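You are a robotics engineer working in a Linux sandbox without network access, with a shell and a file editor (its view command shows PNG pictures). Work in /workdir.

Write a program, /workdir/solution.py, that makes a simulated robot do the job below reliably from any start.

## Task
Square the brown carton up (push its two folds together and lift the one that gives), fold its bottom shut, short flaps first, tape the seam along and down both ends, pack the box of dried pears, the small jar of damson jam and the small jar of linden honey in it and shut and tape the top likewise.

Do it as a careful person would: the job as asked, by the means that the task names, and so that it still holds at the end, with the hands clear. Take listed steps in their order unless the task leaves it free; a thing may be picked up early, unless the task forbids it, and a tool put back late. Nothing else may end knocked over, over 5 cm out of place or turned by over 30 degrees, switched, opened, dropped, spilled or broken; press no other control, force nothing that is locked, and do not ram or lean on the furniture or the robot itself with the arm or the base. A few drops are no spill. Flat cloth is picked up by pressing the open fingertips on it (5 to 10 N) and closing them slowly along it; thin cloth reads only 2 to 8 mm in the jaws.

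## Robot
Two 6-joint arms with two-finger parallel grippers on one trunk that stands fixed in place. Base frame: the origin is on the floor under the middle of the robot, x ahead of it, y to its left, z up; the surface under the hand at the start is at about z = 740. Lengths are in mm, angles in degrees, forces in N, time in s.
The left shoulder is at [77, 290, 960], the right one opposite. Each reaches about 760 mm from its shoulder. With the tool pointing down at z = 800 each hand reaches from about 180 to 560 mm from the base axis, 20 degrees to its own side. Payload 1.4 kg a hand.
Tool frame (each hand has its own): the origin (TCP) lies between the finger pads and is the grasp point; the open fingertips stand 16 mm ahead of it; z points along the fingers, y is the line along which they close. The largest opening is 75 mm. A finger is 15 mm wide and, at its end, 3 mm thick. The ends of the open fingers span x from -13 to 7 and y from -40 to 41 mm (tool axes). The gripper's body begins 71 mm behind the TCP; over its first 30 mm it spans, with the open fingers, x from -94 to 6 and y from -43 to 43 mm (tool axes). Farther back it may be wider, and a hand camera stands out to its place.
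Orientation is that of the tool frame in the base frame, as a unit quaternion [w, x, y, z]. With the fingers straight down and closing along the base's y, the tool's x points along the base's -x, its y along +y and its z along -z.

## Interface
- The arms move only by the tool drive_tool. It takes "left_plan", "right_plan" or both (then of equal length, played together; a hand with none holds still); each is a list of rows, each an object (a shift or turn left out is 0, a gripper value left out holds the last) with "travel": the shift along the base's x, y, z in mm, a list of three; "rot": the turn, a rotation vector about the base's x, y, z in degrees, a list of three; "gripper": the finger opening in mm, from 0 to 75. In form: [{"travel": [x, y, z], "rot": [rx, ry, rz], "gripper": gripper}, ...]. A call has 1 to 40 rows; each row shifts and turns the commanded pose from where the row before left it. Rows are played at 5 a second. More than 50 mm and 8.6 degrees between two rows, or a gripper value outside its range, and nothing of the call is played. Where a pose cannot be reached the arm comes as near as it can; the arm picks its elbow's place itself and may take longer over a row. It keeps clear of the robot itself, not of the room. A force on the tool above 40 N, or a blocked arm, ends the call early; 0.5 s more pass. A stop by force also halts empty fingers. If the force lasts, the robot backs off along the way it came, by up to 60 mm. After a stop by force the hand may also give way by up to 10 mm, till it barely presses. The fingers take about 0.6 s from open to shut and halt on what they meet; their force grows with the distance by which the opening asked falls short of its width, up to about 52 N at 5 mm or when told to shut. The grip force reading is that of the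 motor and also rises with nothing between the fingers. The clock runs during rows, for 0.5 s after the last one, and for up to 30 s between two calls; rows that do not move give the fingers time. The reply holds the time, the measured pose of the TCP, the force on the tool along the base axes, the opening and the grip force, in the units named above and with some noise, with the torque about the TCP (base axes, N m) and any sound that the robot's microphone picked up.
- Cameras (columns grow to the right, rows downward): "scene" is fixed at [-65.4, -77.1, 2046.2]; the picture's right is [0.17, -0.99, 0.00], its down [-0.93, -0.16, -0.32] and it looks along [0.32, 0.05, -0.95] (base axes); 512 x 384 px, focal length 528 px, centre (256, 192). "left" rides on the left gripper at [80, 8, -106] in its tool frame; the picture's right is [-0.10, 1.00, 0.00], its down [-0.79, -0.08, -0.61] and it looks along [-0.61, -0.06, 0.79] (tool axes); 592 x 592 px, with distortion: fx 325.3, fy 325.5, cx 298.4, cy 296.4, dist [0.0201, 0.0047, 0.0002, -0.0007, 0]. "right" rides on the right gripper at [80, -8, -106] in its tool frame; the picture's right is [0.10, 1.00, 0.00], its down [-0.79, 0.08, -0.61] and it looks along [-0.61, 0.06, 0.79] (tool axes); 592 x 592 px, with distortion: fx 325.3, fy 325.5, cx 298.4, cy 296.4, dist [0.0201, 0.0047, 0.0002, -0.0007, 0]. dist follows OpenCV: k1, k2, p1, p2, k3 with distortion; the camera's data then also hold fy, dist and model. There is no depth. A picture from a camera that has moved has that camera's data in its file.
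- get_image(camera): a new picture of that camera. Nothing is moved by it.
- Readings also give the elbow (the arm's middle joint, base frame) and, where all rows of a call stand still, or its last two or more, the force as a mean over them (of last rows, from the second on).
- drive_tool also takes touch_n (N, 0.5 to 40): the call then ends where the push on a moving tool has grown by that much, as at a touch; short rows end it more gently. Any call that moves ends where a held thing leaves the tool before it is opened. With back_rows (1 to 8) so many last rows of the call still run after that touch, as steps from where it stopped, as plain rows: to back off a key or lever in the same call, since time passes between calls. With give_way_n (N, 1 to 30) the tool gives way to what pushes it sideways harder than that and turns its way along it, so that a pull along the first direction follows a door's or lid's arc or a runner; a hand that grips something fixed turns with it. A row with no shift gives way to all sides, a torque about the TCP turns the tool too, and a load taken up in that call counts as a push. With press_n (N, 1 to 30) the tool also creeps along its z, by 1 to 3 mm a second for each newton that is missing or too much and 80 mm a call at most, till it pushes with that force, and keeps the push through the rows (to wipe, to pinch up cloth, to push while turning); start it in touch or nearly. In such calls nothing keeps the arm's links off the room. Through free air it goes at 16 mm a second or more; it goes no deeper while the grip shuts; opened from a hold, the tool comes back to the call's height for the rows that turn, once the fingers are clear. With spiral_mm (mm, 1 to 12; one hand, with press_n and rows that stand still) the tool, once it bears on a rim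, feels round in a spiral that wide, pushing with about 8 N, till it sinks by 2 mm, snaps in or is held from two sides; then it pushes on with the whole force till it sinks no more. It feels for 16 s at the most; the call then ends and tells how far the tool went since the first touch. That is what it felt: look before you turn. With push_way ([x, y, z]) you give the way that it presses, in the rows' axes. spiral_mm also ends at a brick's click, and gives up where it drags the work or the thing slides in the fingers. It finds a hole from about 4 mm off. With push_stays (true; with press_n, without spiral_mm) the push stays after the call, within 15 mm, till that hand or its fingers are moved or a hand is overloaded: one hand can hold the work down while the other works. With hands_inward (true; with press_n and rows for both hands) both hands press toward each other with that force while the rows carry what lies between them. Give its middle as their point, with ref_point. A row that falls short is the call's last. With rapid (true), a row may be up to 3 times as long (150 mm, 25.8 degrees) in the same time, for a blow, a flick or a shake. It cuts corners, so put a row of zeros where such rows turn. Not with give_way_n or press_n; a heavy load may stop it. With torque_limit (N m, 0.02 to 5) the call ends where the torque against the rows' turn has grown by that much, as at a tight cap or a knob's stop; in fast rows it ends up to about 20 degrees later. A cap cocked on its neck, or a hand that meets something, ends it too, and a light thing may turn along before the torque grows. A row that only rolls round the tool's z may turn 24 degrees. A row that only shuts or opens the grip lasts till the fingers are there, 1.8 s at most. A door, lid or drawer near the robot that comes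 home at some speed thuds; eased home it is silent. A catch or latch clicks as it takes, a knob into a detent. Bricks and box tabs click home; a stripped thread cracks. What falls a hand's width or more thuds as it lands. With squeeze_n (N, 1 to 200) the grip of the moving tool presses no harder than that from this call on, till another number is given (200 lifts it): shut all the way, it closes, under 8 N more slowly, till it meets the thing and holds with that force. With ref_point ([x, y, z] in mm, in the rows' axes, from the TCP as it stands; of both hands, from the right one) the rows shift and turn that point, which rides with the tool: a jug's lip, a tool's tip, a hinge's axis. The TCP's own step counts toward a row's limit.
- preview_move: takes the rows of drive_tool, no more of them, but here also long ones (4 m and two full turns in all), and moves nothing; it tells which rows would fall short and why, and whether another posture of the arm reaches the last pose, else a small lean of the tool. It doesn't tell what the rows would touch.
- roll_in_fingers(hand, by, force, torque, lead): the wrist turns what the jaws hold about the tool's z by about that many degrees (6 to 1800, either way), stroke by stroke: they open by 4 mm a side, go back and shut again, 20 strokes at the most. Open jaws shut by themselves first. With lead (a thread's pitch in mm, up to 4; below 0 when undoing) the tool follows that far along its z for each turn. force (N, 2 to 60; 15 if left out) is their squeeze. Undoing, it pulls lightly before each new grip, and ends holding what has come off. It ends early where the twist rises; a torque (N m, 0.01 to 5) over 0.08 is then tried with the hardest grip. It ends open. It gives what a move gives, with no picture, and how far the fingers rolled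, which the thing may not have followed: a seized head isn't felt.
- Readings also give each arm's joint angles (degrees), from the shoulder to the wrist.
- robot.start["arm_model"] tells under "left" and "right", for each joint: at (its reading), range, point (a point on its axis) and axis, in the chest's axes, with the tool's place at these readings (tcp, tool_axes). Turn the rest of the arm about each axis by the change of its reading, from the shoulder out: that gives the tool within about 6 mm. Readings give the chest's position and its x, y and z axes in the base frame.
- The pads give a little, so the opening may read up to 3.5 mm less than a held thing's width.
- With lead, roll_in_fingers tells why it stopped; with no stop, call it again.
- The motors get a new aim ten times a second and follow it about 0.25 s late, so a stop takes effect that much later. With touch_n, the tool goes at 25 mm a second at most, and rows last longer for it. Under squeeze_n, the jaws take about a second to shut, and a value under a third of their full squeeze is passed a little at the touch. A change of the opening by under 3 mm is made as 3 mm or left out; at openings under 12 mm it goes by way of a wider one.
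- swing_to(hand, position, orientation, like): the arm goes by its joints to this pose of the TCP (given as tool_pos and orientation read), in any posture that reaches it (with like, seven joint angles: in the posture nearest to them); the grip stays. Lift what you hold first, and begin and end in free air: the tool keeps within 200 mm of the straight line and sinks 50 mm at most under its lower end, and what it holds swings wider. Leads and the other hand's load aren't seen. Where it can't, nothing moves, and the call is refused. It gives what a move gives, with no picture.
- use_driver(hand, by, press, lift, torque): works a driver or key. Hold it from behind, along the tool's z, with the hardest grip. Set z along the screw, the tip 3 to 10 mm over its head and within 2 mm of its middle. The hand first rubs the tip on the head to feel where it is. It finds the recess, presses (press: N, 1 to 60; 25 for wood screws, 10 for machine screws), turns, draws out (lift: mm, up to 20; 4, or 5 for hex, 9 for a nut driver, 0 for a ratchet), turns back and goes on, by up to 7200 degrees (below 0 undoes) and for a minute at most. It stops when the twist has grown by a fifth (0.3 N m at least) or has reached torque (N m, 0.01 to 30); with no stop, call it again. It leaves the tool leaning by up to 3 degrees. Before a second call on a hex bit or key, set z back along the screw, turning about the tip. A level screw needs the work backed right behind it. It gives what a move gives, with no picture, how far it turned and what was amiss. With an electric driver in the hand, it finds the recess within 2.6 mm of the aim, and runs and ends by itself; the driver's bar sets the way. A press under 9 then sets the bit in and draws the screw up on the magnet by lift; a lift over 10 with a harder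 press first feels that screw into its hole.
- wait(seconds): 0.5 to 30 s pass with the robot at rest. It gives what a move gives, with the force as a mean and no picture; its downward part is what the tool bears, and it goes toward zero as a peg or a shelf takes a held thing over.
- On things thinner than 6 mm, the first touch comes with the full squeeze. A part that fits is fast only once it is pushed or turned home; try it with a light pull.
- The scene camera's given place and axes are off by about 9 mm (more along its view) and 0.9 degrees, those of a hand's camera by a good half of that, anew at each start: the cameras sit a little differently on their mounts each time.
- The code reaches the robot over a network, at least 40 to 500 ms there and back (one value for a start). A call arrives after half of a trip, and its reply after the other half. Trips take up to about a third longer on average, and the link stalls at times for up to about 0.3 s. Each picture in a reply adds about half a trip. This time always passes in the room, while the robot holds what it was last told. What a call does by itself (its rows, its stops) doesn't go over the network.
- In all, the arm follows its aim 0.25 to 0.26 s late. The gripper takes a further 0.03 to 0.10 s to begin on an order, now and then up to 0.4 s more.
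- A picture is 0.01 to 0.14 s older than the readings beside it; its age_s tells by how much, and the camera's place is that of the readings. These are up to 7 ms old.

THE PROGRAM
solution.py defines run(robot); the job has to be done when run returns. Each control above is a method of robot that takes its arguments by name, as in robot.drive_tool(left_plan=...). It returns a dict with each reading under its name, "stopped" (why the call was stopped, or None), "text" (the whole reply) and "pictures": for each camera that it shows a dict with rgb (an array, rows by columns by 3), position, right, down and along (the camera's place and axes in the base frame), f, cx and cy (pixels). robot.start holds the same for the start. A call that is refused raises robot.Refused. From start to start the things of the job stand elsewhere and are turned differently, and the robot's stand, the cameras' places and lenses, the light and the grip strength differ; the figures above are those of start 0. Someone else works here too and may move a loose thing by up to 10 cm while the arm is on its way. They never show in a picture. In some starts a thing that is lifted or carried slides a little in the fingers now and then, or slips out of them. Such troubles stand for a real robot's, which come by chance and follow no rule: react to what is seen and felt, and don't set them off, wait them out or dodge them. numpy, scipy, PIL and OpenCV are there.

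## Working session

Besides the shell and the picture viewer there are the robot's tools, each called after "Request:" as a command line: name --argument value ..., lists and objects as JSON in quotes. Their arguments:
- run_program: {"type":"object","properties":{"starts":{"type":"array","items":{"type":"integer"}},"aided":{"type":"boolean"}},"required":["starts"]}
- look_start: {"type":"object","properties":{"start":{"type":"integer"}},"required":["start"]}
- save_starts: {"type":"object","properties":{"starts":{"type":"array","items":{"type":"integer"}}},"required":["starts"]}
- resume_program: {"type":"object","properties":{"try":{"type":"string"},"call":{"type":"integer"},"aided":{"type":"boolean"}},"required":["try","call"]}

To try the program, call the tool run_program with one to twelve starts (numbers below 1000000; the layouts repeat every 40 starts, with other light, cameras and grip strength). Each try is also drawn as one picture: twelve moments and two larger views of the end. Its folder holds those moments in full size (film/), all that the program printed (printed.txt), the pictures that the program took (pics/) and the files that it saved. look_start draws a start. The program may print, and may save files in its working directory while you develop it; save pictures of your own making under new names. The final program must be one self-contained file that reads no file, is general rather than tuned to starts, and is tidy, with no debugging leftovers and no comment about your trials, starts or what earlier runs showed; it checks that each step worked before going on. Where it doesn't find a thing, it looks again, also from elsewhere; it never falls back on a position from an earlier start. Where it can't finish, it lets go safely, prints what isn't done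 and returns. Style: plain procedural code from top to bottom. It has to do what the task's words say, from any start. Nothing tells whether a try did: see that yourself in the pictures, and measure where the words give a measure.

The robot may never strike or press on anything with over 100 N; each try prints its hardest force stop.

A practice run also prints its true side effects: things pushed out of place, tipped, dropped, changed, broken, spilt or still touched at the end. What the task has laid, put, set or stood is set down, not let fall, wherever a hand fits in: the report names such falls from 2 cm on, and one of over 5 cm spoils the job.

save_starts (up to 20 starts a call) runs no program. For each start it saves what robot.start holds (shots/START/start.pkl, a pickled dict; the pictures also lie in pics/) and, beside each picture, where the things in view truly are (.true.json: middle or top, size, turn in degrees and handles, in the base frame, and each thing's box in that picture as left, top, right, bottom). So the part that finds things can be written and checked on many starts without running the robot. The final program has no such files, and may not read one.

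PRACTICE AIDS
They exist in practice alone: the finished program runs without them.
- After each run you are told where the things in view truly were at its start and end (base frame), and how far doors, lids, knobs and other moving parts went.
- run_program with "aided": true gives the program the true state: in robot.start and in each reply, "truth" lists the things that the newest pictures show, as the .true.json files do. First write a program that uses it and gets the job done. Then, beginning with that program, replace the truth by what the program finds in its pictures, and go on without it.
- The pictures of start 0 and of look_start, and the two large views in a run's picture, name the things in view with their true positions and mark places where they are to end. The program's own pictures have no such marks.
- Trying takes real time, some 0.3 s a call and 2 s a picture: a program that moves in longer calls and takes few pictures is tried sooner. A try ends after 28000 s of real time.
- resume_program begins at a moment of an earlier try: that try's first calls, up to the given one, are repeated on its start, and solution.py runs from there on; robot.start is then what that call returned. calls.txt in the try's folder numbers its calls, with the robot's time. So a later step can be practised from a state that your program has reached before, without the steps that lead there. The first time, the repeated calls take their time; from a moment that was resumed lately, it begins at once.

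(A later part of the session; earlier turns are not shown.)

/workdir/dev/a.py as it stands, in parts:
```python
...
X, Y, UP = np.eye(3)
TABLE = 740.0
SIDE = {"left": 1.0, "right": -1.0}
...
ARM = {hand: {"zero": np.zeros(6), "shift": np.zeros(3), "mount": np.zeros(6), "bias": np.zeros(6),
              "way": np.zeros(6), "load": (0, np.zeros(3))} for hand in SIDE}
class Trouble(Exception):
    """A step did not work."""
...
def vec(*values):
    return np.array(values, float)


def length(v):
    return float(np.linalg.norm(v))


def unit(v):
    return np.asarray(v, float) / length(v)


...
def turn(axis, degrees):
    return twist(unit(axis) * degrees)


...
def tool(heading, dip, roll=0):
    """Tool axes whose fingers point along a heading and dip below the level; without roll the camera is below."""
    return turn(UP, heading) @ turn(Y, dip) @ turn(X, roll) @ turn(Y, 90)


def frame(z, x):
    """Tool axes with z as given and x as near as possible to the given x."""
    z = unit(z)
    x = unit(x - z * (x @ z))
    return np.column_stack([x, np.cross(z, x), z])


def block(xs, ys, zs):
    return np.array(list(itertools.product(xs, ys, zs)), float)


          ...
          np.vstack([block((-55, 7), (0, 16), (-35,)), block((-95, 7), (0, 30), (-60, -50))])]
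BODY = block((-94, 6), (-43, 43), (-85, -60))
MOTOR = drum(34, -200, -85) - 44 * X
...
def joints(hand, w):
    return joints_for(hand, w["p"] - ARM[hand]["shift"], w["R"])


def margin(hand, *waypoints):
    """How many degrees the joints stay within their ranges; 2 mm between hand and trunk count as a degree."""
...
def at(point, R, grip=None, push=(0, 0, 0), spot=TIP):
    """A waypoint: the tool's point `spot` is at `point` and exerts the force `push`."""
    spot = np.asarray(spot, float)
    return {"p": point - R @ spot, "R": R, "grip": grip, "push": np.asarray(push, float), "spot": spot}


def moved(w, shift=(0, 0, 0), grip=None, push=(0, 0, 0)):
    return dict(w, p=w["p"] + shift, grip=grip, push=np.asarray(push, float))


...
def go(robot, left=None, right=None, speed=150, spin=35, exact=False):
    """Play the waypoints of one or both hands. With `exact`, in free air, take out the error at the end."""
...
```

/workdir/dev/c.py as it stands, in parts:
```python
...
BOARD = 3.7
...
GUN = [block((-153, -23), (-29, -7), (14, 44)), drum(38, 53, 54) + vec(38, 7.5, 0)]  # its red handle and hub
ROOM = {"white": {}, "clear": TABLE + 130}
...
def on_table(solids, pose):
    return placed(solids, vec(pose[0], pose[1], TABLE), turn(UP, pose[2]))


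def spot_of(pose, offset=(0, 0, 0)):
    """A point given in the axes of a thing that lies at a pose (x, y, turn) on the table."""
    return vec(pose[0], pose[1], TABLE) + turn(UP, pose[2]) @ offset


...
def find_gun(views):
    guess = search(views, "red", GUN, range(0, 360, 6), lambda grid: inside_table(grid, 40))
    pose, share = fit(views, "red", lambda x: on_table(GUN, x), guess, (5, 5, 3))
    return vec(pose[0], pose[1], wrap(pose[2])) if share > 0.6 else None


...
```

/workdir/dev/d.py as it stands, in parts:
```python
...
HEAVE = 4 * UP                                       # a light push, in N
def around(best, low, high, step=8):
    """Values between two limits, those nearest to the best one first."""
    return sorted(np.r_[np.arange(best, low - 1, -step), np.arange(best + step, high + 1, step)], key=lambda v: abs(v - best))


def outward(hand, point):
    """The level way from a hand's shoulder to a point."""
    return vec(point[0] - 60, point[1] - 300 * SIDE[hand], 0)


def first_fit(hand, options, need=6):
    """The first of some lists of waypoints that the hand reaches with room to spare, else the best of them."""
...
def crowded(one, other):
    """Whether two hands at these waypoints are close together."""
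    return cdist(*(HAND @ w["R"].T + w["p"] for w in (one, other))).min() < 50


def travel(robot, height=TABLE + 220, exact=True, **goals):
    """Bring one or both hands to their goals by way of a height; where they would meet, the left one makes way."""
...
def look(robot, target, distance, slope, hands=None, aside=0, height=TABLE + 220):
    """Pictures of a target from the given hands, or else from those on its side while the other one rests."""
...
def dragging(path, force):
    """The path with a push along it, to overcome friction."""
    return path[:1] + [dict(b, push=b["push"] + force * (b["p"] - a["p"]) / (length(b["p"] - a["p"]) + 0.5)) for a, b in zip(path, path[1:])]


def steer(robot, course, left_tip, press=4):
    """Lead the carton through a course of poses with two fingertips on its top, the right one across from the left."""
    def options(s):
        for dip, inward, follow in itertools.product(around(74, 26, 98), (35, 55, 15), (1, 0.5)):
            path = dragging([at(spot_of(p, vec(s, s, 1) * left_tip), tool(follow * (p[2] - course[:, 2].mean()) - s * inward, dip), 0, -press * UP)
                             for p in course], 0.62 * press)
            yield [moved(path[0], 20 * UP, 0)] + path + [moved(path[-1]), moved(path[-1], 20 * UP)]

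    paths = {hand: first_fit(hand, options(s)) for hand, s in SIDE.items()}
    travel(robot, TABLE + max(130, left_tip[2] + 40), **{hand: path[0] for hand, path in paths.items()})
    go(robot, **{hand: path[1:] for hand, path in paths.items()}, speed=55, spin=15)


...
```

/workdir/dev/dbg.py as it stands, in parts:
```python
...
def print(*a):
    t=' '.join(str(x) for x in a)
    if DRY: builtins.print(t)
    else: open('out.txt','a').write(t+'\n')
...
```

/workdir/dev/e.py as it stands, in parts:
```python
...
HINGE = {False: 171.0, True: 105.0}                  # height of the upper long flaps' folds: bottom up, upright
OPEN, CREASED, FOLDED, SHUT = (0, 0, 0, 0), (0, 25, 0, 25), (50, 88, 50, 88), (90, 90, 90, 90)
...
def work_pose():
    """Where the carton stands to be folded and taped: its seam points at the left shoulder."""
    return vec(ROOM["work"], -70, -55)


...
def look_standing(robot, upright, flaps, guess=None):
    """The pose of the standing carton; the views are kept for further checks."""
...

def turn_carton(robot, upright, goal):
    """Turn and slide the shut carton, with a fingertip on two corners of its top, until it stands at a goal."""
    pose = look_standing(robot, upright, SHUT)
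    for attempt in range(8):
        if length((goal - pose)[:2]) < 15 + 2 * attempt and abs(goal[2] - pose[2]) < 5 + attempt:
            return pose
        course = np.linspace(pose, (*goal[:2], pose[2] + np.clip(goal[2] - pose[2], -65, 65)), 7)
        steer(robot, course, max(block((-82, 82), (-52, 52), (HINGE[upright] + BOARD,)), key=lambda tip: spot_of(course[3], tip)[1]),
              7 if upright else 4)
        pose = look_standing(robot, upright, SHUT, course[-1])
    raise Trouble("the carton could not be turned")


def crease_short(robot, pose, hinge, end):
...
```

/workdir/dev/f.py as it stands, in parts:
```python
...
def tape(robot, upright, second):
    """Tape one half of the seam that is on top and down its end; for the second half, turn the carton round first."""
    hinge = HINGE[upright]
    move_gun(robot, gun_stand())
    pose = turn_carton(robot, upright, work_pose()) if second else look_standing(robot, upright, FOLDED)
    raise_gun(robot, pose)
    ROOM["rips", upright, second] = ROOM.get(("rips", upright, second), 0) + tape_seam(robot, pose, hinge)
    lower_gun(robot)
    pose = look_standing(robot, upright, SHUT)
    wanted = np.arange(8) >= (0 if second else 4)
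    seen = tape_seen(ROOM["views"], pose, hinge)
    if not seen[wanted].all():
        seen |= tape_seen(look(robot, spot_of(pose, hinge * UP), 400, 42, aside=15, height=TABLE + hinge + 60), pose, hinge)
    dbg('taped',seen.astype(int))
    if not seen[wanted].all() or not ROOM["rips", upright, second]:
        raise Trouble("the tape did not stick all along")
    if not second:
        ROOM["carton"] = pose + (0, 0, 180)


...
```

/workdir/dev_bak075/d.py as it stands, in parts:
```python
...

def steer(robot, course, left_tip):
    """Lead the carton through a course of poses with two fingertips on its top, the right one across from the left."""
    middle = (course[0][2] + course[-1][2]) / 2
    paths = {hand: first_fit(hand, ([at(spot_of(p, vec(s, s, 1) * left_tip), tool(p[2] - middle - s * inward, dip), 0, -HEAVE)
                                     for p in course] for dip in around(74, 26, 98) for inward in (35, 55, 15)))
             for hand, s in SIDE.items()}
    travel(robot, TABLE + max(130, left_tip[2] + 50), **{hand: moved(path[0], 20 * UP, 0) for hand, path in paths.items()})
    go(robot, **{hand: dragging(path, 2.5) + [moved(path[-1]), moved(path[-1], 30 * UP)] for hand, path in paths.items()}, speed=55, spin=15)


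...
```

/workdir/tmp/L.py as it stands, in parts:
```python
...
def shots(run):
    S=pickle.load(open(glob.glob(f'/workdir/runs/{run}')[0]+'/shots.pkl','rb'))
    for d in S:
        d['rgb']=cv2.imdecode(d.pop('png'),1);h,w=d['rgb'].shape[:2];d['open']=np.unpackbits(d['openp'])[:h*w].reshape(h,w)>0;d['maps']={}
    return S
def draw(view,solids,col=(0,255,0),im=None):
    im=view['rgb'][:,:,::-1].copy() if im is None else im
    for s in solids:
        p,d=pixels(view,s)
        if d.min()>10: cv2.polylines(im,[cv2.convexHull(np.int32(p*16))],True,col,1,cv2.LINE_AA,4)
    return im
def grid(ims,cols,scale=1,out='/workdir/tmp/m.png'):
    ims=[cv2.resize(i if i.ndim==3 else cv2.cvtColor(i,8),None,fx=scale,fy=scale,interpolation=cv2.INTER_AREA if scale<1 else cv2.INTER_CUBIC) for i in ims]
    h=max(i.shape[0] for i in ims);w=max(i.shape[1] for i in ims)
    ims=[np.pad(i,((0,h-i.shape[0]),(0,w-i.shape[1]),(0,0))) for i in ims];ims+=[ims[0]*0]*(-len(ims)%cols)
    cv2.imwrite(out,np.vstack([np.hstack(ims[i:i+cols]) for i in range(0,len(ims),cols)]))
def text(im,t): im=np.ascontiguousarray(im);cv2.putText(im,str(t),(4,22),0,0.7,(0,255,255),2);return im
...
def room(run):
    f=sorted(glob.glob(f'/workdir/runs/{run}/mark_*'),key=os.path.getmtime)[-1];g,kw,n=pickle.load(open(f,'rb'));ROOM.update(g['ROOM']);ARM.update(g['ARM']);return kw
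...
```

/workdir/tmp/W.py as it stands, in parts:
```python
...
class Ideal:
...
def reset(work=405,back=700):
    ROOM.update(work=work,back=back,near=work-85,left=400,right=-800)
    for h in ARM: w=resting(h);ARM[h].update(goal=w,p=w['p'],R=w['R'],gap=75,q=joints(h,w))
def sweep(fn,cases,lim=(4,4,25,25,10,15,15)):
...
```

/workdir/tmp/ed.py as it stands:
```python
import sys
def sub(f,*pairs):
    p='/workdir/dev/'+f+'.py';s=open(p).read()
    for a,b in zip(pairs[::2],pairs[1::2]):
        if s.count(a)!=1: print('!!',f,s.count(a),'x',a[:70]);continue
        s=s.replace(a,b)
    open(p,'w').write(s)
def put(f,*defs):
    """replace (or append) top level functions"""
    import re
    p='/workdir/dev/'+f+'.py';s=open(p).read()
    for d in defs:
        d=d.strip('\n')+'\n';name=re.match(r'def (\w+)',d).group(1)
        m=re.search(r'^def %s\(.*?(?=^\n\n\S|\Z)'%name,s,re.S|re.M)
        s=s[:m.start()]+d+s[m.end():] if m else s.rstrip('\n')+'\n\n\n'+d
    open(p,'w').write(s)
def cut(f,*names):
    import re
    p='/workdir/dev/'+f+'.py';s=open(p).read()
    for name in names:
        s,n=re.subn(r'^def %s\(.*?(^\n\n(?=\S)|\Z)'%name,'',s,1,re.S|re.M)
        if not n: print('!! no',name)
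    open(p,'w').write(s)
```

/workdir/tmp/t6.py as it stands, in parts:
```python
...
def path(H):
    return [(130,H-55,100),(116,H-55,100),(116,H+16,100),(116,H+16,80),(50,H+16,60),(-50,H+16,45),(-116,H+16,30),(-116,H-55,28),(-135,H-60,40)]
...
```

```bash
cd /workdir && cat lg.py | head -20; python3 lg.py 079_start5 822 829 | cut -c1-210; python3 lg.py 079_start5 851 855 | cut -c1-210; for s in 0 25 11 8; do sed -n '/MARK m11/,/pick gun/p' runs/079_start$s/out.txt | grep standing | cut -d'[' -f2 | cut -d']' -f1 | tr '\n' '|'; echo; done; for s in 0 25 11 8 5 36; do sed -n '/MARK m4/,/pick gun/p' runs/079_start$s/out.txt | grep standing | cut -d'[' -f2 | cut -d']' -f1 | tr '\n' '|'; echo; done; cat tmp/W.py
```

```text
# lg.py run first last [hands]: compact log
import sys;sys.path.insert(0,'/workdir/tmp')
from L import *
L=pickle.load(open(sorted(glob.glob(f'/workdir/runs/{sys.argv[1]}*'))[0]+'/log.pkl','rb'))
for n,name,r,A in L:
    if int(sys.argv[2])<=n<=int(sys.argv[3]):
        o=[str(n)]
        if 'time_s' in r:
            o.append('t%d'%r['time_s']);ARM.update(A);note(r)
            for h in ARM:
                if len(sys.argv)>4 and h[0] not in sys.argv[4]: continue
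                a=ARM[h];g=a['goal'];f=lambda v:'('+','.join('%d'%round(x) for x in v)+')'
                o.append('%s %s e%s F%s g%d'%(h[0].upper(),f(where(h,g['spot'])),f(where(h,g['spot'])-g['p']-g['R']@g['spot']),f(a['force']),a['gap']))
        else: o.append('pic')
        for t in r.get('truth',[]):
            if t['name']=='brown carton': o.append('C%s %d t%s'%([int(x) for x in t['centre']],t['yaw'],t.get('tilt')))
        print(*o)
822 t1546 L (409,16,870) e(0,2,2) F(1,1,1) g0 R (419,-178,869) e(0,2,0) F(0,0,2) g0 C[357, -123, 792] 124 t90
823 t1548 L (408,17,865) e(-1,3,-4) F(-3,3,0) g0 R (420,-179,869) e(0,1,0) F(0,2,2) g0 C[357, -123, 792] 124 t90
824 t1549 L (407,19,863) e(-2,5,-5) F(-2,3,-1) g0 R (420,-179,869) e(0,1,0) F(0,0,1) g0 C[357, -123, 792] 124 t90
825 t1550 L (405,17,862) e(-4,3,-7) F(-3,3,0) g0 R (420,-179,869) e(0,1,0) F(0,1,2) g0 C[357, -123, 792] 124 t90
826 t1559 L (501,-18,858) e(0,6,-11) F(-7,5,0) g0 R (334,-107,875) e(5,8,6) F(1,-1,-3) g0 C[380, -79, 792] 81 t90
827 t1563 L (302,343,982) e(2,3,2) F(2,1,1) g0 R (331,-109,875) e(2,6,6) F(-1,0,-2) g0 C[380, -79, 792] 81 t90
828 t1564 L (301,343,982) e(1,3,2) F(2,-1,1) g0 R (426,-103,834) e(11,7,10) F(0,0,-2) g75 C[380, -79, 792] 81 t90
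829 t1567 L (420,-23,818) e(5,7,-6) F(-5,1,-1) g75 R (422,-103,834) e(7,7,10) F(0,0,-2) g75 C[380, -79, 792] 81 t90
851 t1614 L (475,13,869) e(0,1,1) F(0,-1,2) g0 R (437,-178,871) e(0,1,2) F(0,1,2) g0 C[406, -35, 792] 46 t90
852 t1623 L (513,-47,845) e(3,0,-24) F(-4,5,1) g0 R (306,-85,842) e(-15,9,-27) F(-1,-1,0) g0 C[430, -34, 792] 33 t90
853 t1624 L (510,-44,867) e(0,2,-2) F(0,0,-2) g0 R (321,-85,874) e(0,9,5) F(0,0,-2) g0 C[430, -34, 792] 33 t90
854 t1629 L (418,-24,821) e(3,6,-3) F(4,-1,1) g74 R (421,-104,833) e(6,6,9) F(0,0,-2) g74 C[430, -34, 792] 33 t90
855 t1630 L (416,-23,821) e(1,7,-3) F(3,-2,0) g74 R (421,-104,833) e(6,6,9) F(0,1,-3) g74 C[430, -34, 792] 33 t90
410 -72 122  90|393 -82  80  90|417 -76  14  90|421 -77 -49  90|
371 -73 126  90|390 -73  63  90|393 -88   2  90|391 -75 -51  90|
415 -76 126  90|415 -71  62  90|420 -90   2  90|398 -84 -34  90|416 -67 -53  90|
407 -81 131  90|416 -77  63  90|424 -87   3  90|420 -74 -48  90|
420 -71 131  87|418 -75  68  88|416 -80   3  87|418 -73 -52  88|
382 -73 130  87|389 -78  64  88|387 -78  -3  87|393 -72 -52  87|
420 -69 130  86|417 -69  63  88|419 -74  -3  86|415 -72 -51  89|
417 -76 129  88|418 -77  65  86|421 -75  -1  88|422 -73 -50  89|
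412 -75 131  87|421 -77  66  85|422 -77   0  88|421 -70 -53  88|
414 -77 130  87|420 -72  63  87|418 -80  -5  87|419 -74 -57  90|
# offline sweep: run steps against an ideal robot, record margins per go() call
from L import *
import L,traceback
from scipy.spatial import cKDTree
REC=[];ALL=[0];GUNNED=[0]
def hull(o): return np.unique(np.vstack([(s[:,None]+s).reshape(-1,3)/2 for s in gripper_solids(o)+[BOOM]]+[MOTOR]),axis=0)
HG,HC=hull(22),hull(0)
GP=np.vstack([block(range(-153,-22,26),(-29,-7),(14,44)),drum(55,4,54)+vec(38,7.5,0),drum(12,2,56)[::3]+vec(141,-50,0),block(range(-20,141,20),(-45,-20),(0,))])
class Ideal:
    def __getattr__(s,n): return lambda **k: None
def armpts(h,w):
    P=links(h,joints(h,w))[0];return np.vstack([np.linspace(P[i],P[i+1],8) for i in (1,2,3,4)])
def mygo(robot,left=None,right=None,**k):
    paths={h:[w] if isinstance(w,dict) else list(w) for h,w in(('left',left),('right',right)) if w}
    n=max(map(len,paths.values()));P={h:[ARM[h]['goal']]+paths.get(h,[]) for h in ARM};P={h:p+p[-1:]*(n+1-len(p)) for h,p in P.items()}
    m=np.full(7,999.)
    for i in range(n):
        for t in(0.33,0.67,1):
            w={h:between(P[h][i],P[h][i+1],t) for h in ARM};c={h:(HG if GUNNED[0] and h=='right' else HAND)@w[h]['R'].T+w[h]['p'] for h in ARM};a={h:armpts(h,w[h]) for h in ARM}
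            d=lambda A,B:cKDTree(A).query(B)[0].min()
            al=np.vstack(list(c.values())+[L.EXTRA(w)]);al=al[(np.abs(al[:,1]+100)<350)&(al[:,2]<1040)]
            m=np.minimum(m,[margin('left',w['left']),margin('right',w['right']),d(c['left'],c['right']),min(d(a['left'],c['right'])-45,d(a['right'],c['left'])-45,d(a['left'],a['right'])-90),(ROOM['back']+0.65*(al[:,2]-TABLE)-al[:,0]).min() if len(al) else 999,min(np.hypot(a[h][:,0]+30,(np.abs(a[h][:,1])-40).clip(0)).min()-78 for h in ARM),d((GP@ROOM['held'][1].T+ROOM['held'][0])@w['right']['R'].T+w['right']['p'],HC@w['left']['R'].T+w['left']['p']) if GUNNED[0] else 999])
    for h in ARM: w=P[h][-1];ARM[h].update(goal=dict(w,grip=None),p=w['p'],R=w['R'],q=joints(h,w))
    f=[x for x in traceback.extract_stack() if '/dev/' in x.filename and x.name not in('both','travel','look','rest','follow')];REC.append(('%s:%d'%(f[-1].name,f[-1].lineno) if f else '-',m));return 'rip snap'
L.EXTRA=lambda w:np.zeros((0,3));L.go=mygo;L.pause=L.dbg=lambda *a:None;L.grip=lambda r,h,o,s=0:o or 3;L.take=lambda r,c:None
def reset(work=405,back=700):
    ROOM.update(work=work,back=back,near=work-85,left=400,right=-800)
    for h in ARM: w=resting(h);ARM[h].update(goal=w,p=w['p'],R=w['R'],gap=75,q=joints(h,w))
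def sweep(fn,cases,lim=(4,4,25,25,10,15,15)):
    R={}
    for c in cases:
        REC.clear()
        try: fn(*c)
        except Trouble as e: print(c,e) if str(e) not in R.setdefault(0,[]) else 0;R[0].append(str(e))
        for k,m in REC: R.setdefault(k,[]).append((m,c))
    R.pop(0,0)
    for k,v in R.items():
        M=np.array([m for m,c in v]);bad=['%s%s'%(n,v[M[:,i].argmin()][1]) for i,n in enumerate(('L','R','hh','arm','leaf','mast','gun')) if M[:,i].min()<lim[i]]
        (bad or ALL[0]) and print(k,M.min(0).round().astype(int),*bad)
```

```bash
cd /workdir/tmp && cat > e1.py <<'E'
from ed import *
put('e','''
def turn_carton(robot, upright, goal):
    """Turn and slide the shut carton by two of its corners until it stands at a goal."""
    pose = look_standing(robot, upright, SHUT)
    for attempt in range(8):
        if length((goal - pose)[:2]) < 15 + 2 * attempt and abs(goal[2] - pose[2]) < 5 + attempt:
            return pose
        course = np.linspace(pose, (*goal[:2], pose[2] + np.clip(goal[2] - pose[2], -65, 65)), 7)
        corner = max(block((-82, 82), (-52, 52), (HINGE[upright] + BOARD,)), key=lambda tip: spot_of(course[3], tip) @ (-0.4 * upright, 1, 0))
        (swivel if upright else steer)(robot, course, corner)
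        pose = look_standing(robot, upright, SHUT, course[-1])
    raise Trouble("the carton could not be turned")
''')
sub('e','def turn_carton(robot, upright, goal):','''def swivel(robot, course, left_corner):
    """Lead the packed carton through a course of poses, with two opposite corners wedged between the open fingers."""
    def options(hand):
        corner = np.sign(SIDE[hand] * left_corner) * (X + Y)
        for forward, lean, facing in itertools.product((0, 0.2, 0.4), (0.2, 0.4), (1, -1)):
            slope = (facing > 0) * (0.8 - lean)

            def wedge(p, away=0, up=0, force=0):
                out, held = (turn(UP, angle) @ unit(corner) for angle in (p[2], 0.7 * p[2] + 0.3 * course[3][2]))
                return at(spot_of(p, corner * (104, 74, 0) + (HINGE[True] - 20 + up) * UP) + (away + 24 * slope - 18) * out,
                          frame(forward * unit(outward(hand, p)) - lean * out - UP, facing * held), 50, -force * (out + slope * UP))

            yield ([wedge(course[0], 22, 45), wedge(course[0], 22), wedge(course[0])] + dragging([wedge(p, force=5) for p in course], 2)
                   + [wedge(course[-1]), wedge(course[-1], 15), wedge(course[-1], 15, 45)])

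    paths = {hand: first_fit(hand, options(hand)) for hand in ARM}
    travel(robot, TABLE + HINGE[True] + 45, **{hand: path[0] for hand, path in paths.items()})
    go(robot, **{hand: path[1:] for hand, path in paths.items()}, speed=50, spin=15)


def turn_carton(robot, upright, goal):''')
sub('d','def steer(robot, course, left_tip, press=4):','def steer(robot, course, left_tip):',', 0, -press * UP)',', 0, -HEAVE)','0.62 * press','2.5')
E
python3 e1.py; cat > t56.py <<'E'
from W import *
import L
def f(work,dx,dy,dyaw,up):
    reset(work,work+142);ROOM['carton']=vec(work+dx,-70+dy,125+dyaw)
    def ls(r,u,fl,g=None):
        g=ROOM['carton'] if g is None else g;look(r, spot_of(g, 0.8 * HINGE[u] * UP), 420, 56, None, -20, TABLE + HINGE[u] + 100);return g
    L.look_standing=ls;turn_carton(Ideal(),up,work_pose())
ALL[0]=1
sweep(f,list(itertools.product((385,429),(-15,15),(-20,10),(-8,8),(True,False))))
E
python3 t56.py
```

```text
(385, -15, -20, -8, True) the right hand finds no way to its work
turn_carton:95 [  6   6 151 187 245 175 999]
swivel:89 [  8   0  46  41  42 113 999] R(429, 15, -20, -8, True)
swivel:90 [  3   5  46  57  13 113 999] L(385, -15, -20, -8, True)
turn_carton:102 [  6   7  39  58 110 175 999]
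steer:375 [  6   7  42  59 143 138 999]
steer:376 [  7  11  46  58 130 138 999]
```

```bash
cd /workdir/tmp && cat > t57.py <<'E'
from W import *
import L
_ff=first_fit
def ff(h,o,need=6):
    o=list(o)
    if len(o[0])>10: print(h,[int(margin(h,*x)) for x in o]);b=max(o,key=lambda x:margin(h,*x));q=np.array([joints(h,w) for w in b]);print('   ',q.min(0).round(),q.max(0).round())
    return _ff(h,o,need)
L.first_fit=ff
def f(work,dx,dy,dyaw,up):
    reset(work,work+142);ROOM['carton']=vec(work+dx,-70+dy,125+dyaw)
    def ls(r,u,fl,g=None):
        g=ROOM['carton'] if g is None else g;print(g);return g
    L.look_standing=ls;turn_carton(Ideal(),up,work_pose())
sweep(f,[(385,-15,-20,-8,True),(429,0,0,0,True)])
E
python3 t57.py
```

```text
[370. -90. 117.]
left [3, -57, -7, -57, -7, -57, -7, -57, -7, -57, -7, -57]
    [ 35.  24.  85.  39.  82. -37.] [ 61.  36. 103.  56.  98.  33.]
right [-15, -31, -24, -61, -16, 13, -20, -25, -15, 33, -20, 15]
    [-1.  7. 75. 15. 67. 39.] [ 12.  42. 134.  54.  76.  76.]
[385. -70.  52.]
left [3, -61, -7, -61, -7, -61, -7, -61, -7, -61, -7, -60]
    [47. 19. 65. 37. 88. -0.] [ 65.  47. 108.  68. 101.  62.]
right [-57, -110, -93, -144, -28, -66, -49, -107, -27, -16, -30, -63]
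    [ 6. 29. 16. 31. 70. 30.] [ 26.  70. 102.  82.  83.  57.]
(385, -15, -20, -8, True) the right hand finds no way to its work
[429. -70. 125.]
left [5, -61, -4, -61, -4, -61, -7, -61, -7, -61, -7, -61]
    [ 33.  30.  78.  42.  82. -31.] [55. 41. 95. 58. 98. 34.]
right [-59, -108, -94, -141, -22, -64, -50, -104, -21, -19, -25, -61]
    [ 0. 20. 14. 22. 69. 35.] [ 15.  72. 116.  83.  79.  68.]
swivel:90 [  3  17  72  81  25 126 999] L(385, -15, -20, -8, True)
```

```bash
cd /workdir/tmp && cat > t58.py <<'E'
from W import *
def wedge(hand,p,corner,forward,lean,facing,d=0):
    out=turn(UP,p[2])@unit(corner);R=frame(forward * unit(outward(hand, p)) - lean * out - UP, facing * turn(UP,d)@out)
    e=R@vec(-(facing>0)*.94,0,-1);slope=max(0,-e@out/e[2])
    return at(spot_of(p, corner * (104, 74, 0) + 85 * UP) + (24 * slope - 18) * out,R),slope,out
for cn in((1,1),(1,-1)):
  for az in range(15,166,15):
    o=[]
    for work in(385,429):
        c=vec(*cn,0);p=vec(work,-70,az-35*cn[1]);ok={}
        for h,s in SIDE.items():
            ok[h]=[]
            for k in itertools.product((0,0.2,0.4,0.6),(0,0.2,0.4),(1,-1)):
                w,sl,out=wedge(h,p,c*s,*k)
                if sl<1 and abs(w['R'][2,1])<0.42 and margin(h,w,moved(w,20*out+45*UP))>6: ok[h].append((k,w))
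        pairs=[(a[0],b[0]) for a in ok['left'] for b in ok['right'] if not crowded(a[1],b[1])]
        o.append('L%d R%d pairs %s'%(len(ok['left']),len(ok['right']),[sum(a[2]==i and b[2]==j for a,b in pairs) for i in(1,-1) for j in(1,-1)]))
    print(cn,az,*o,sep='   ')
E
python3 t58.py
```

```text
(1, 1)   15   L1 R1 pairs [0, 0, 0, 0]   L0 R5 pairs [0, 0, 0, 0]
(1, 1)   30   L7 R2 pairs [8, 0, 5, 0]   L2 R11 pairs [11, 0, 8, 0]
(1, 1)   45   L12 R11 pairs [66, 0, 66, 0]   L9 R12 pairs [60, 0, 47, 0]
(1, 1)   60   L18 R12 pairs [108, 0, 107, 0]   L14 R12 pairs [72, 0, 96, 0]
(1, 1)   75   L20 R24 pairs [144, 143, 96, 96]   L22 R18 pairs [108, 107, 90, 88]
(1, 1)   90   L12 R18 pairs [108, 107, 0, 0]   L12 R18 pairs [108, 107, 0, 0]
(1, 1)   105   L12 R18 pairs [108, 107, 0, 0]   L12 R18 pairs [108, 106, 0, 0]
(1, 1)   120   L12 R10 pairs [24, 93, 0, 0]   L12 R7 pairs [0, 81, 0, 0]
(1, 1)   135   L4 R6 pairs [0, 17, 0, 0]   L12 R4 pairs [0, 39, 0, 0]
(1, 1)   150   L2 R5 pairs [0, 5, 0, 0]   L7 R2 pairs [0, 7, 0, 0]
(1, 1)   165   L1 R6 pairs [0, 0, 0, 0]   L5 R3 pairs [0, 0, 0, 0]
(1, -1)   15   L0 R1 pairs [0, 0, 0, 0]   L0 R4 pairs [0, 0, 0, 0]
(1, -1)   30   L1 R1 pairs [0, 0, 0, 0]   L0 R6 pairs [0, 0, 0, 0]
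(1, -1)   45   L5 R3 pairs [0, 0, 13, 0]   L2 R12 pairs [0, 0, 21, 0]
(1, -1)   60   L17 R12 pairs [108, 0, 95, 0]   L12 R12 pairs [72, 0, 71, 0]
(1, -1)   75   L18 R12 pairs [108, 0, 107, 0]   L18 R12 pairs [108, 0, 107, 0]
(1, -1)   90   L17 R23 pairs [108, 99, 96, 87]   L18 R24 pairs [108, 107, 107, 101]
(1, -1)   105   L12 R18 pairs [108, 107, 0, 0]   L12 R18 pairs [108, 107, 0, 0]
(1, -1)   120   L12 R18 pairs [108, 107, 0, 0]   L12 R18 pairs [108, 106, 0, 0]
(1, -1)   135   L11 R13 pairs [55, 85, 0, 0]   L12 R10 pairs [48, 70, 0, 0]
(1, -1)   150   L3 R6 pairs [0, 11, 0, 0]   L11 R3 pairs [0, 27, 0, 0]
(1, -1)   165   L1 R3 pairs [0, 0, 0, 0]   L5 R1 pairs [0, 0, 0, 0]
```

```bash
cd /workdir/tmp && cat > e1.py <<'E'
from ed import *
cut('e','swivel')
put('e','''
def turn_carton(robot, upright, goal):
    """Turn and slide the shut carton until it stands at a goal: by its top while it is empty, else by its walls."""
    pose = look_standing(robot, upright, SHUT)
    for attempt in range(9):
        step = np.clip(goal[2] - pose[2], -65, 65)
        if length((goal - pose)[:2]) < 15 + 2 * attempt and abs(step) < 5 + attempt:
            return pose
        course, way = np.linspace(pose, (*goal[:2], pose[2] + step), 7), np.sign(step)
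        if upright:
            holds = [(s * tip + 86 * UP, s * face) for tip, face in ((vec(-68 * way, 74, 0), Y), (vec(104, 44 * way, 0), X)) for s in (1, -1)]
        else:
            holds = [(tip, UP) for tip in block((-82, 82), (-52, 52), (HINGE[False] + BOARD,))]
        steer(robot, course, *max(holds, key=lambda hold: spot_of(course[3], hold[0])[1]))
        pose = look_standing(robot, upright, SHUT, course[-1])
    raise Trouble("the carton could not be turned")
''')
put('d','''
def steer(robot, course, left_tip, face=UP):
    """Lead the carton through a course of poses with the left fingertip on one of its faces and the right one across from it."""
    def options(s):
        outs = [turn(UP, p[2]) @ (vec(s, s, 1) * face) for p in course]
        for dip, inward, follow in itertools.product(around(74, 26, 98), (35, 55, 15), (1, 0.5)):
            tools = [tool(follow * (p[2] - course[:, 2].mean()) - s * inward, dip) for p in course]
            path = dragging([at(spot_of(p, vec(s, s, 1) * left_tip) - (FINGERTIPS @ R.T @ out).min() * out * (X + Y), R, 0, -HEAVE * face)
                             for p, R, out in zip(course, tools, outs)], 2.5)
            before, after = moved(path[0], 20 * outs[0]), moved(path[-1], 20 * outs[-1])
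            yield [moved(before, rise, 0), before] + path + [moved(path[-1]), after, moved(after, rise)]

    rise = 42 * (1 - face[2]) * UP
    paths = {hand: first_fit(hand, options(s)) for hand, s in SIDE.items()}
    travel(robot, TABLE + max(130, left_tip[2] + rise[2] + 40), **{hand: path[0] for hand, path in paths.items()})
    go(robot, **{hand: path[1:] for hand, path in paths.items()}, speed=55, spin=15)
''')
sub('a','BODY = block(','FINGERTIPS = np.vstack([block((-7, 7), (-3, 3), (0,)), block((-27, 7), (-8, 8), (-22,))])  # shut, from their end\nBODY = block(')
sub('f','pose + (0, 0, 180)','pose + (0, 0, -180 if upright else 180)')
E
python3 e1.py; sed -i 's/125+dyaw)/125-360*up+dyaw)/' t56.py; python3 t56.py; sed -i 's/(True,False)/(True,)/' t56.py; python3 t56.py; cd ..; grep -v heard runs/079_start22/out.txt | cut -c1-200; head -4 runs/079_start5/out.txt | cut -c1-200
```

```text
turn_carton:75 [  6   6 151 187 245 175 999]
steer:379 [  6   6  42  59  62 138 999]
steer:380 [  7   6  43  58  34 138 999]
turn_carton:86 [  6   7  39  58  98 155 999]
turn_carton:75 [  8   6 151 187 245 175 999]
steer:379 [  7   6  84 114  62 174 999]
steer:380 [  7   6  43  87  34 154 999]
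turn_carton:86 [  9   7  64  91  98 155 999]
{'near': 140, 'left': 468, 'right': -788, 'back': 733, 'work': 415} [ 476.7 -507.5   22.4]
MARK m0 call 44 t=71 C[487, -115, 742] y-79 t0
50 pick n jam [402. 137.   0.] err [-3.5  4.2]
Trouble in making room: the left hand finds no way to its work.
71 make_room line 1054 park line 1035 pull_nearer line 1018 first_fit line 738 L e1,3,1 F1,0,2 g75 R e-2,-1,-2 F1,-1,1 g0 C[487, -115, 742] y-79 t0
Trouble in making room: the left hand finds no way to its work.
84 make_room line 1054 park line 1035 pull_nearer line 1018 first_fit line 738 L e1,-2,-2 F0,1,2 g75 R e1,1,-1 F2,-2,1 g0 C[487, -115, 742] y-79 t0
Trouble in making room: the left hand finds no way to its work.
97 make_room line 1054 park line 1035 pull_nearer line 1018 first_fit line 738 L e1,-1,-2 F0,0,1 g75 R e-1,1,1 F2,1,1 g0 C[487, -115, 742] y-79 t0
FAILED making room
END call 107 t=170 cpu=20
Trouble in finding the things: the right hand cannot reach [ 524. -288.  828.].
41 survey line 882 touch_table line 849 go line 280 L e3,0,2 F0,0,8 g0 R e-2,0,1 F0,1,7 g0 
{'near': 244, 'left': 312, 'right': -800, 'back': 677, 'work': 415} [ 471.5 -619.3   21.5]
MARK m0 call 99 t=148 
```

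```bash
cd /workdir && cat tmp/t49.py; grep -v heard runs/079_start16/out.txt | sed -n '/MARK m1/,/MARK m2/p;/MARK m3/,$p' | cut -c1-220 | head -24; python3 lg.py 079_start16 284 300 r; grep -v heard runs/079_start8/out.txt | sed -n '/MARK m1 /,/MARK m2/p' | cut -c1-220
```

```text
from W import *
import L
L.dbg_pick=lambda n:0;L.grip=lambda r,h,o,s=200:o or(21 if s==200 else 44)
L.find=lambda v,n,a=None:ROOM[n]
def g(robot,left=None,right=None,**k):
    for h,w in(('left',left),('right',right)):
        if not w: continue
        for x in([w] if isinstance(w,dict) else w):
            m=min(margin(h,between(ARM[h]['goal'],x,t)) for t in(.5,1))
            if m<-2: OUT.append('m%d@%s'%(m,traceback.extract_stack()[-2].name))
            if h=='left' and ARM[h]['load'][0]: CUR['turn']=bearing((x['R']@ARM[h]['taken']['R'].T)[:,0])
            ARM[h].update(goal=dict(x,grip=None),p=x['p'],R=x['R'])
L.go=g;CUR={}
_lg=L.let_go
def lg(r,h,o):
    if h=='left': ROOM[CUR['n']]=ROOM[CUR['n']]+(0,0,CUR['turn']);OUT.append(CUR['n'][-3:])
    _lg(r,h,o)
L.let_go=lg;_p=L.park;_pn=L.pull_nearer
def pk(r,n,*a): CUR['n']=n;_p(r,n,*a)
def pn(r,n): OUT.append('pull');_pn(r,n)
L.park=pk;L.pull_nearer=pn
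for s in map(int,sys.argv[1:]) if sys.argv[1:] else range(40):
    T=layout(s);reset(420,700);OUT=[];t0=time.time()
    for h in ARM: ARM[h]['load']=(0,TIP)
    for n in(*GOODS,'gun'):
        t=next((t for k,t in T.items() if k.endswith(n)),None);ROOM[n]=vec(*t['centre'][:2],t['yaw']) if t else None
    if s==16: ROOM.update(zip(GOODS,(vec(673,39,-23),vec(499,-45,0),vec(589,-78,0))))
    if ROOM['gun'] is None: ROOM['gun']=vec(655,-635,5)
    if any(ROOM[n] is None for n in GOODS): print(s,'unseen');continue
    m=np.mean([ROOM[n] for n in GOODS],0);ROOM['near']=np.clip(m[0]-220,140,350);ROOM['left']=min(pickle.load(open('edges.pkl','rb'))[s][1]-4,max(312,m[1]+350));ROOM['home']=ROOM['gun']
    try:
        make_room(Ideal());OUT.append('/')
        for n in GOODS: pk(Ideal(),n,True);ROOM[n]=None
    except Trouble as e: OUT.append('!!'+str(e)+CUR['n'][-5:])
    try: move_gun(Ideal(),gun_stand());move_gun(Ideal(),ROOM['home'])
    except Trouble as e: OUT.append('!!'+str(e)+str(ROOM['home']))
    if len(OUT)>4 or any(len(o)>3 for o in OUT): print(s,int(ROOM['near']),int(ROOM['left']),*OUT,'%ds'%(time.time()-t0),flush=True)
    if sys.argv[1:]: print([ROOM[n] for n in GOODS])
MARK m1 call 105 t=208 
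   ! 111 stopped in row 3 (left hand): the arm was blocked (hand on something outside); the commanded pose is now the measured one
Trouble in squaring the carton up: a move was stopped (stopped in row 3 (left hand): the arm was blocked (hand on something outside); the commanded pose is now the measured one).
111 stand_up line 1168 square_up line 1125 lay_out line 1098 steer line 1082 L e0,0,0 F-2,2,3 g0 R e0,0,0 F0,0,0 g0 
   ! 114 stopped in row 4 (left hand): the arm was blocked; the commanded pose is now the measured one
The left hand could not be drawn back: a move was stopped (stopped in row 4 (left hand): the arm was blocked; the commanded pose is now the measured one).
169 lying [406 -36 -89  83] 0.97  C[406, -34, 742] y-91 t0 lw81
179 stood L e-2,0,-2 F1,0,1 g75 R e1,2,0 F0,0,-1 g40 C[365, -102, 861] y-55 t90 lw77
183 standing [434 -72 -53  76] 0.94 err [3.2 2.2 1.6] 
MARK m2 call 184 t=427 C[365, -102, 861] y-55 t90 lw77
MARK m3 call 283 t=651 C[372, -118, 861] y-49 t90 Kb52 fb52 lb88 rb88 lw87
Trouble in taping one half of the bottom: the gun could not be taken hold of.
339 tape line 1526 move_gun line 1415 pick line 952 L e1,2,13 F2,1,0 g75 R e-3,-3,-6 F-5,5,-1 g74 C[372, -118, 861] y-49 t90 Kb52 fb52 lb88 rb88 lw87
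Trouble in taping one half of the bottom: the gun could not be taken hold of.
400 tape line 1526 move_gun line 1415 pick line 952 L e-3,3,-2 F0,0,0 g75 R e-1,-3,-4 F-4,4,-1 g74 C[372, -118, 861] y-49 t90 Kb52 lb88 lw87
Trouble in taping one half of the bottom: the gun could not be taken hold of.
458 tape line 1526 move_gun line 1415 pick line 952 L e-1,-5,-2 F0,1,0 g75 R e-1,-8,-1 F-5,3,-2 g74 C[372, -118, 861] y-49 t90 Kb52 fb52 lb88 lw87
FAILED taping one half of the bottom
END call 466 t=1051 cpu=55
284 t657 R (610,-634,775) e(-3,-2,-7) F(0,0,0) g74 C[372, -118, 861] -49 t90
285 t658 R (615,-634,780) e(2,-2,-2) F(-1,1,-2) g74 C[372, -118, 861] -49 t90
286 t660 R (614,-634,779) e(1,-2,-3) F(0,0,-2) g74 C[372, -118, 861] -49 t90
287 t661 R (614,-632,780) e(1,0,-3) F(1,-1,-2) g74 C[372, -118, 861] -49 t90
288 pic C[372, -118, 861] -49 t90
289 t667 R (658,-634,740) e(3,-8,0) F(-4,4,-3) g74 C[372, -118, 861] -49 t90
290 t668 R (656,-633,738) e(1,-7,-2) F(-4,3,-1) g74 C[372, -118, 861] -49 t90
291 pic C[372, -118, 861] -49 t90
292 t674 R (610,-632,775) e(-1,4,-7) F(2,-1,1) g74 C[372, -118, 861] -49 t90
293 t675 R (612,-634,779) e(1,2,-4) F(-4,4,0) g74 C[372, -118, 861] -49 t90
294 t677 R (614,-637,784) e(3,-2,2) F(-2,3,0) g74 C[372, -118, 861] -49 t90
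295 t678 R (613,-640,783) e(2,-4,0) F(-2,3,1) g74 C[372, -118, 861] -49 t90
296 pic C[372, -118, 861] -49 t90
297 t684 R (658,-644,743) e(5,-11,3) F(-6,5,-1) g74 C[372, -118, 861] -49 t90
298 t686 R (652,-639,734) e(-1,-6,-6) F(-4,4,-2) g74 C[372, -118, 861] -49 t90
299 pic C[372, -118, 861] -49 t90
300 t691 R (611,-634,773) e(-1,2,-9) F(0,-1,1) g74 C[372, -118, 861] -49 t90
MARK m1 call 81 t=125 
   ! 100 stopped in row 4 (left hand): the force on the tool passed its limit at 40 N (the readings are from after the stop); the commanded pose is now the measured one
Trouble in squaring the carton up: a move was stopped (stopped in row 4 (left hand): the force on the tool passed its limit at 40 N (the readings are from after the stop); the commanded pose is now the measured one).
100 stand_up line 1168 square_up line 1130 both line 1115 go line 287 L e0,0,0 F1,0,0 g0 R e0,0,0 F0,-1,-1 g0 C[422, -37, 743] y-91 t1
116 lying [421 -19 -90  -1] 0.98  C[422, -21, 742] y-91 t0
143 lying [405 -32 -90  82] 0.97  C[407, -34, 742] y-91 t0 lw82
156 stood L e0,1,1 F-1,0,-1 g75 R e4,-2,2 F0,1,-2 g40 C[356, -104, 861] y-56 t90 Kb-2 lw78
160 standing [423 -73 -55  78] 0.97 err [1.3 2.3 1.1] 
MARK m2 call 161 t=283 C[356, -104, 861] y-56 t90 Kb-2 lw78
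```

```bash
cd /workdir && python3 lg.py 079_start16 106 116;python3 lg.py 079_start8 96 100; cd tmp; cat > t59.py <<'E'
from L import *
S=shots('079_start16');room('079_start16');print(ROOM['home']);ims=[]
for s in S:
    if s['n'] in(288,291,296,299):
        ARM.update(s['arm']);g=find_gun([s]);t=s['truth'].get('red tape gun');print(s['n'],g,t and(t['centre'],t['yaw']),s['by'][-3:]);ims.append(text(draw(s,on_table(GUN,ROOM['home'] if g is None else g)),s['n']))
grid(ims,4,0.6)
E
python3 t59.py
```

```text
106 t211 L (303,339,980) e(3,-1,0) F(1,-1,-2) g68 R (525,-342,739) e(-2,-2,-1) F(0,0,2) g75
107 t212 L (301,340,980) e(1,0,0) F(0,0,-2) g68 R (526,-342,739) e(-2,-2,-1) F(0,-1,2) g75
108 pic
109 t219 L (565,-229,776) e(-4,-6,7) F(-6,5,2) g0 R (497,-442,766) e(0,0,-3) F(1,1,1) g0
110 t221 L (570,-225,773) e(2,-2,4) F(-1,1,2) g0 R (496,-443,765) e(-1,-1,-4) F(4,-2,-1) g0
111 t223 L (570,-225,771) e(1,-2,2) F(-2,2,3) g0 R (496,-442,765) e(-1,0,-4) F(0,0,0) g0
112 t224 L (570,-224,771) e(1,1,0) F(-1,1,1) g0 R (496,-443,765) e(0,-2,0) F(0,0,-1) g0
113 t226 L (570,-224,771) e(0,0,0) F(-1,1,1) g20 R (496,-443,765) e(0,-2,0) F(0,0,0) g0
114 t228 L (545,-188,781) e(-1,4,-10) F(-1,1,0) g20 R (496,-443,765) e(0,-1,0) F(1,-1,-1) g0
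115 t229 L (546,-187,781) e(2,1,0) F(0,0,0) g20 R (495,-442,765) e(-1,-1,0) F(0,0,1) g0
116 t233 L (546,-187,781) e(1,1,0) F(0,0,-1) g20 R (293,-340,981) e(-7,0,1) F(1,-1,2) g0
96 t153 L (424,84,753) e(6,0,-1) F(-1,0,-1) g0 R (422,-299,753) e(1,-2,-1) F(-4,0,1) g0 C[422, -39, 742] -90 t0
97 t154 L (421,84,753) e(3,0,-1) F(3,-1,-2) g0 R (422,-298,753) e(0,-1,-1) F(-4,-1,2) g0 C[422, -39, 742] -90 t0
98 t155 L (416,84,752) e(-2,0,-2) F(3,-1,-2) g0 R (422,-298,753) e(0,-1,-1) F(-3,-1,1) g0 C[422, -39, 742] -90 t0
99 t157 L (417,78,741) e(-1,12,-1) F(-2,6,7) g0 R (422,-280,744) e(1,-1,2) F(-4,-2,2) g0 C[422, -38, 742] -91 t0
100 t158 L (418,70,744) e(0,4,2) F(1,0,0) g0 R (421,-278,744) e(0,-36,-93) F(0,-1,-1) g0 C[422, -37, 743] -91 t1
[ 654.8 -626.4    7.4]
288 None ([658.0, -640.0, 769.0], 4.0) ['tape', 'move_gun', 'pick']
291 [ 653.4 -633.     4. ] ([658.0, -640.0, 769.0], 4.0) ['pick', 'seek', 'look']
296 None ([658.0, -640.0, 769.0], 4.0) ['tape', 'move_gun', 'pick']
299 [ 654.5 -633.1    3.8] ([658.0, -640.0, 769.0], 4.0) ['pick', 'seek', 'look']
```

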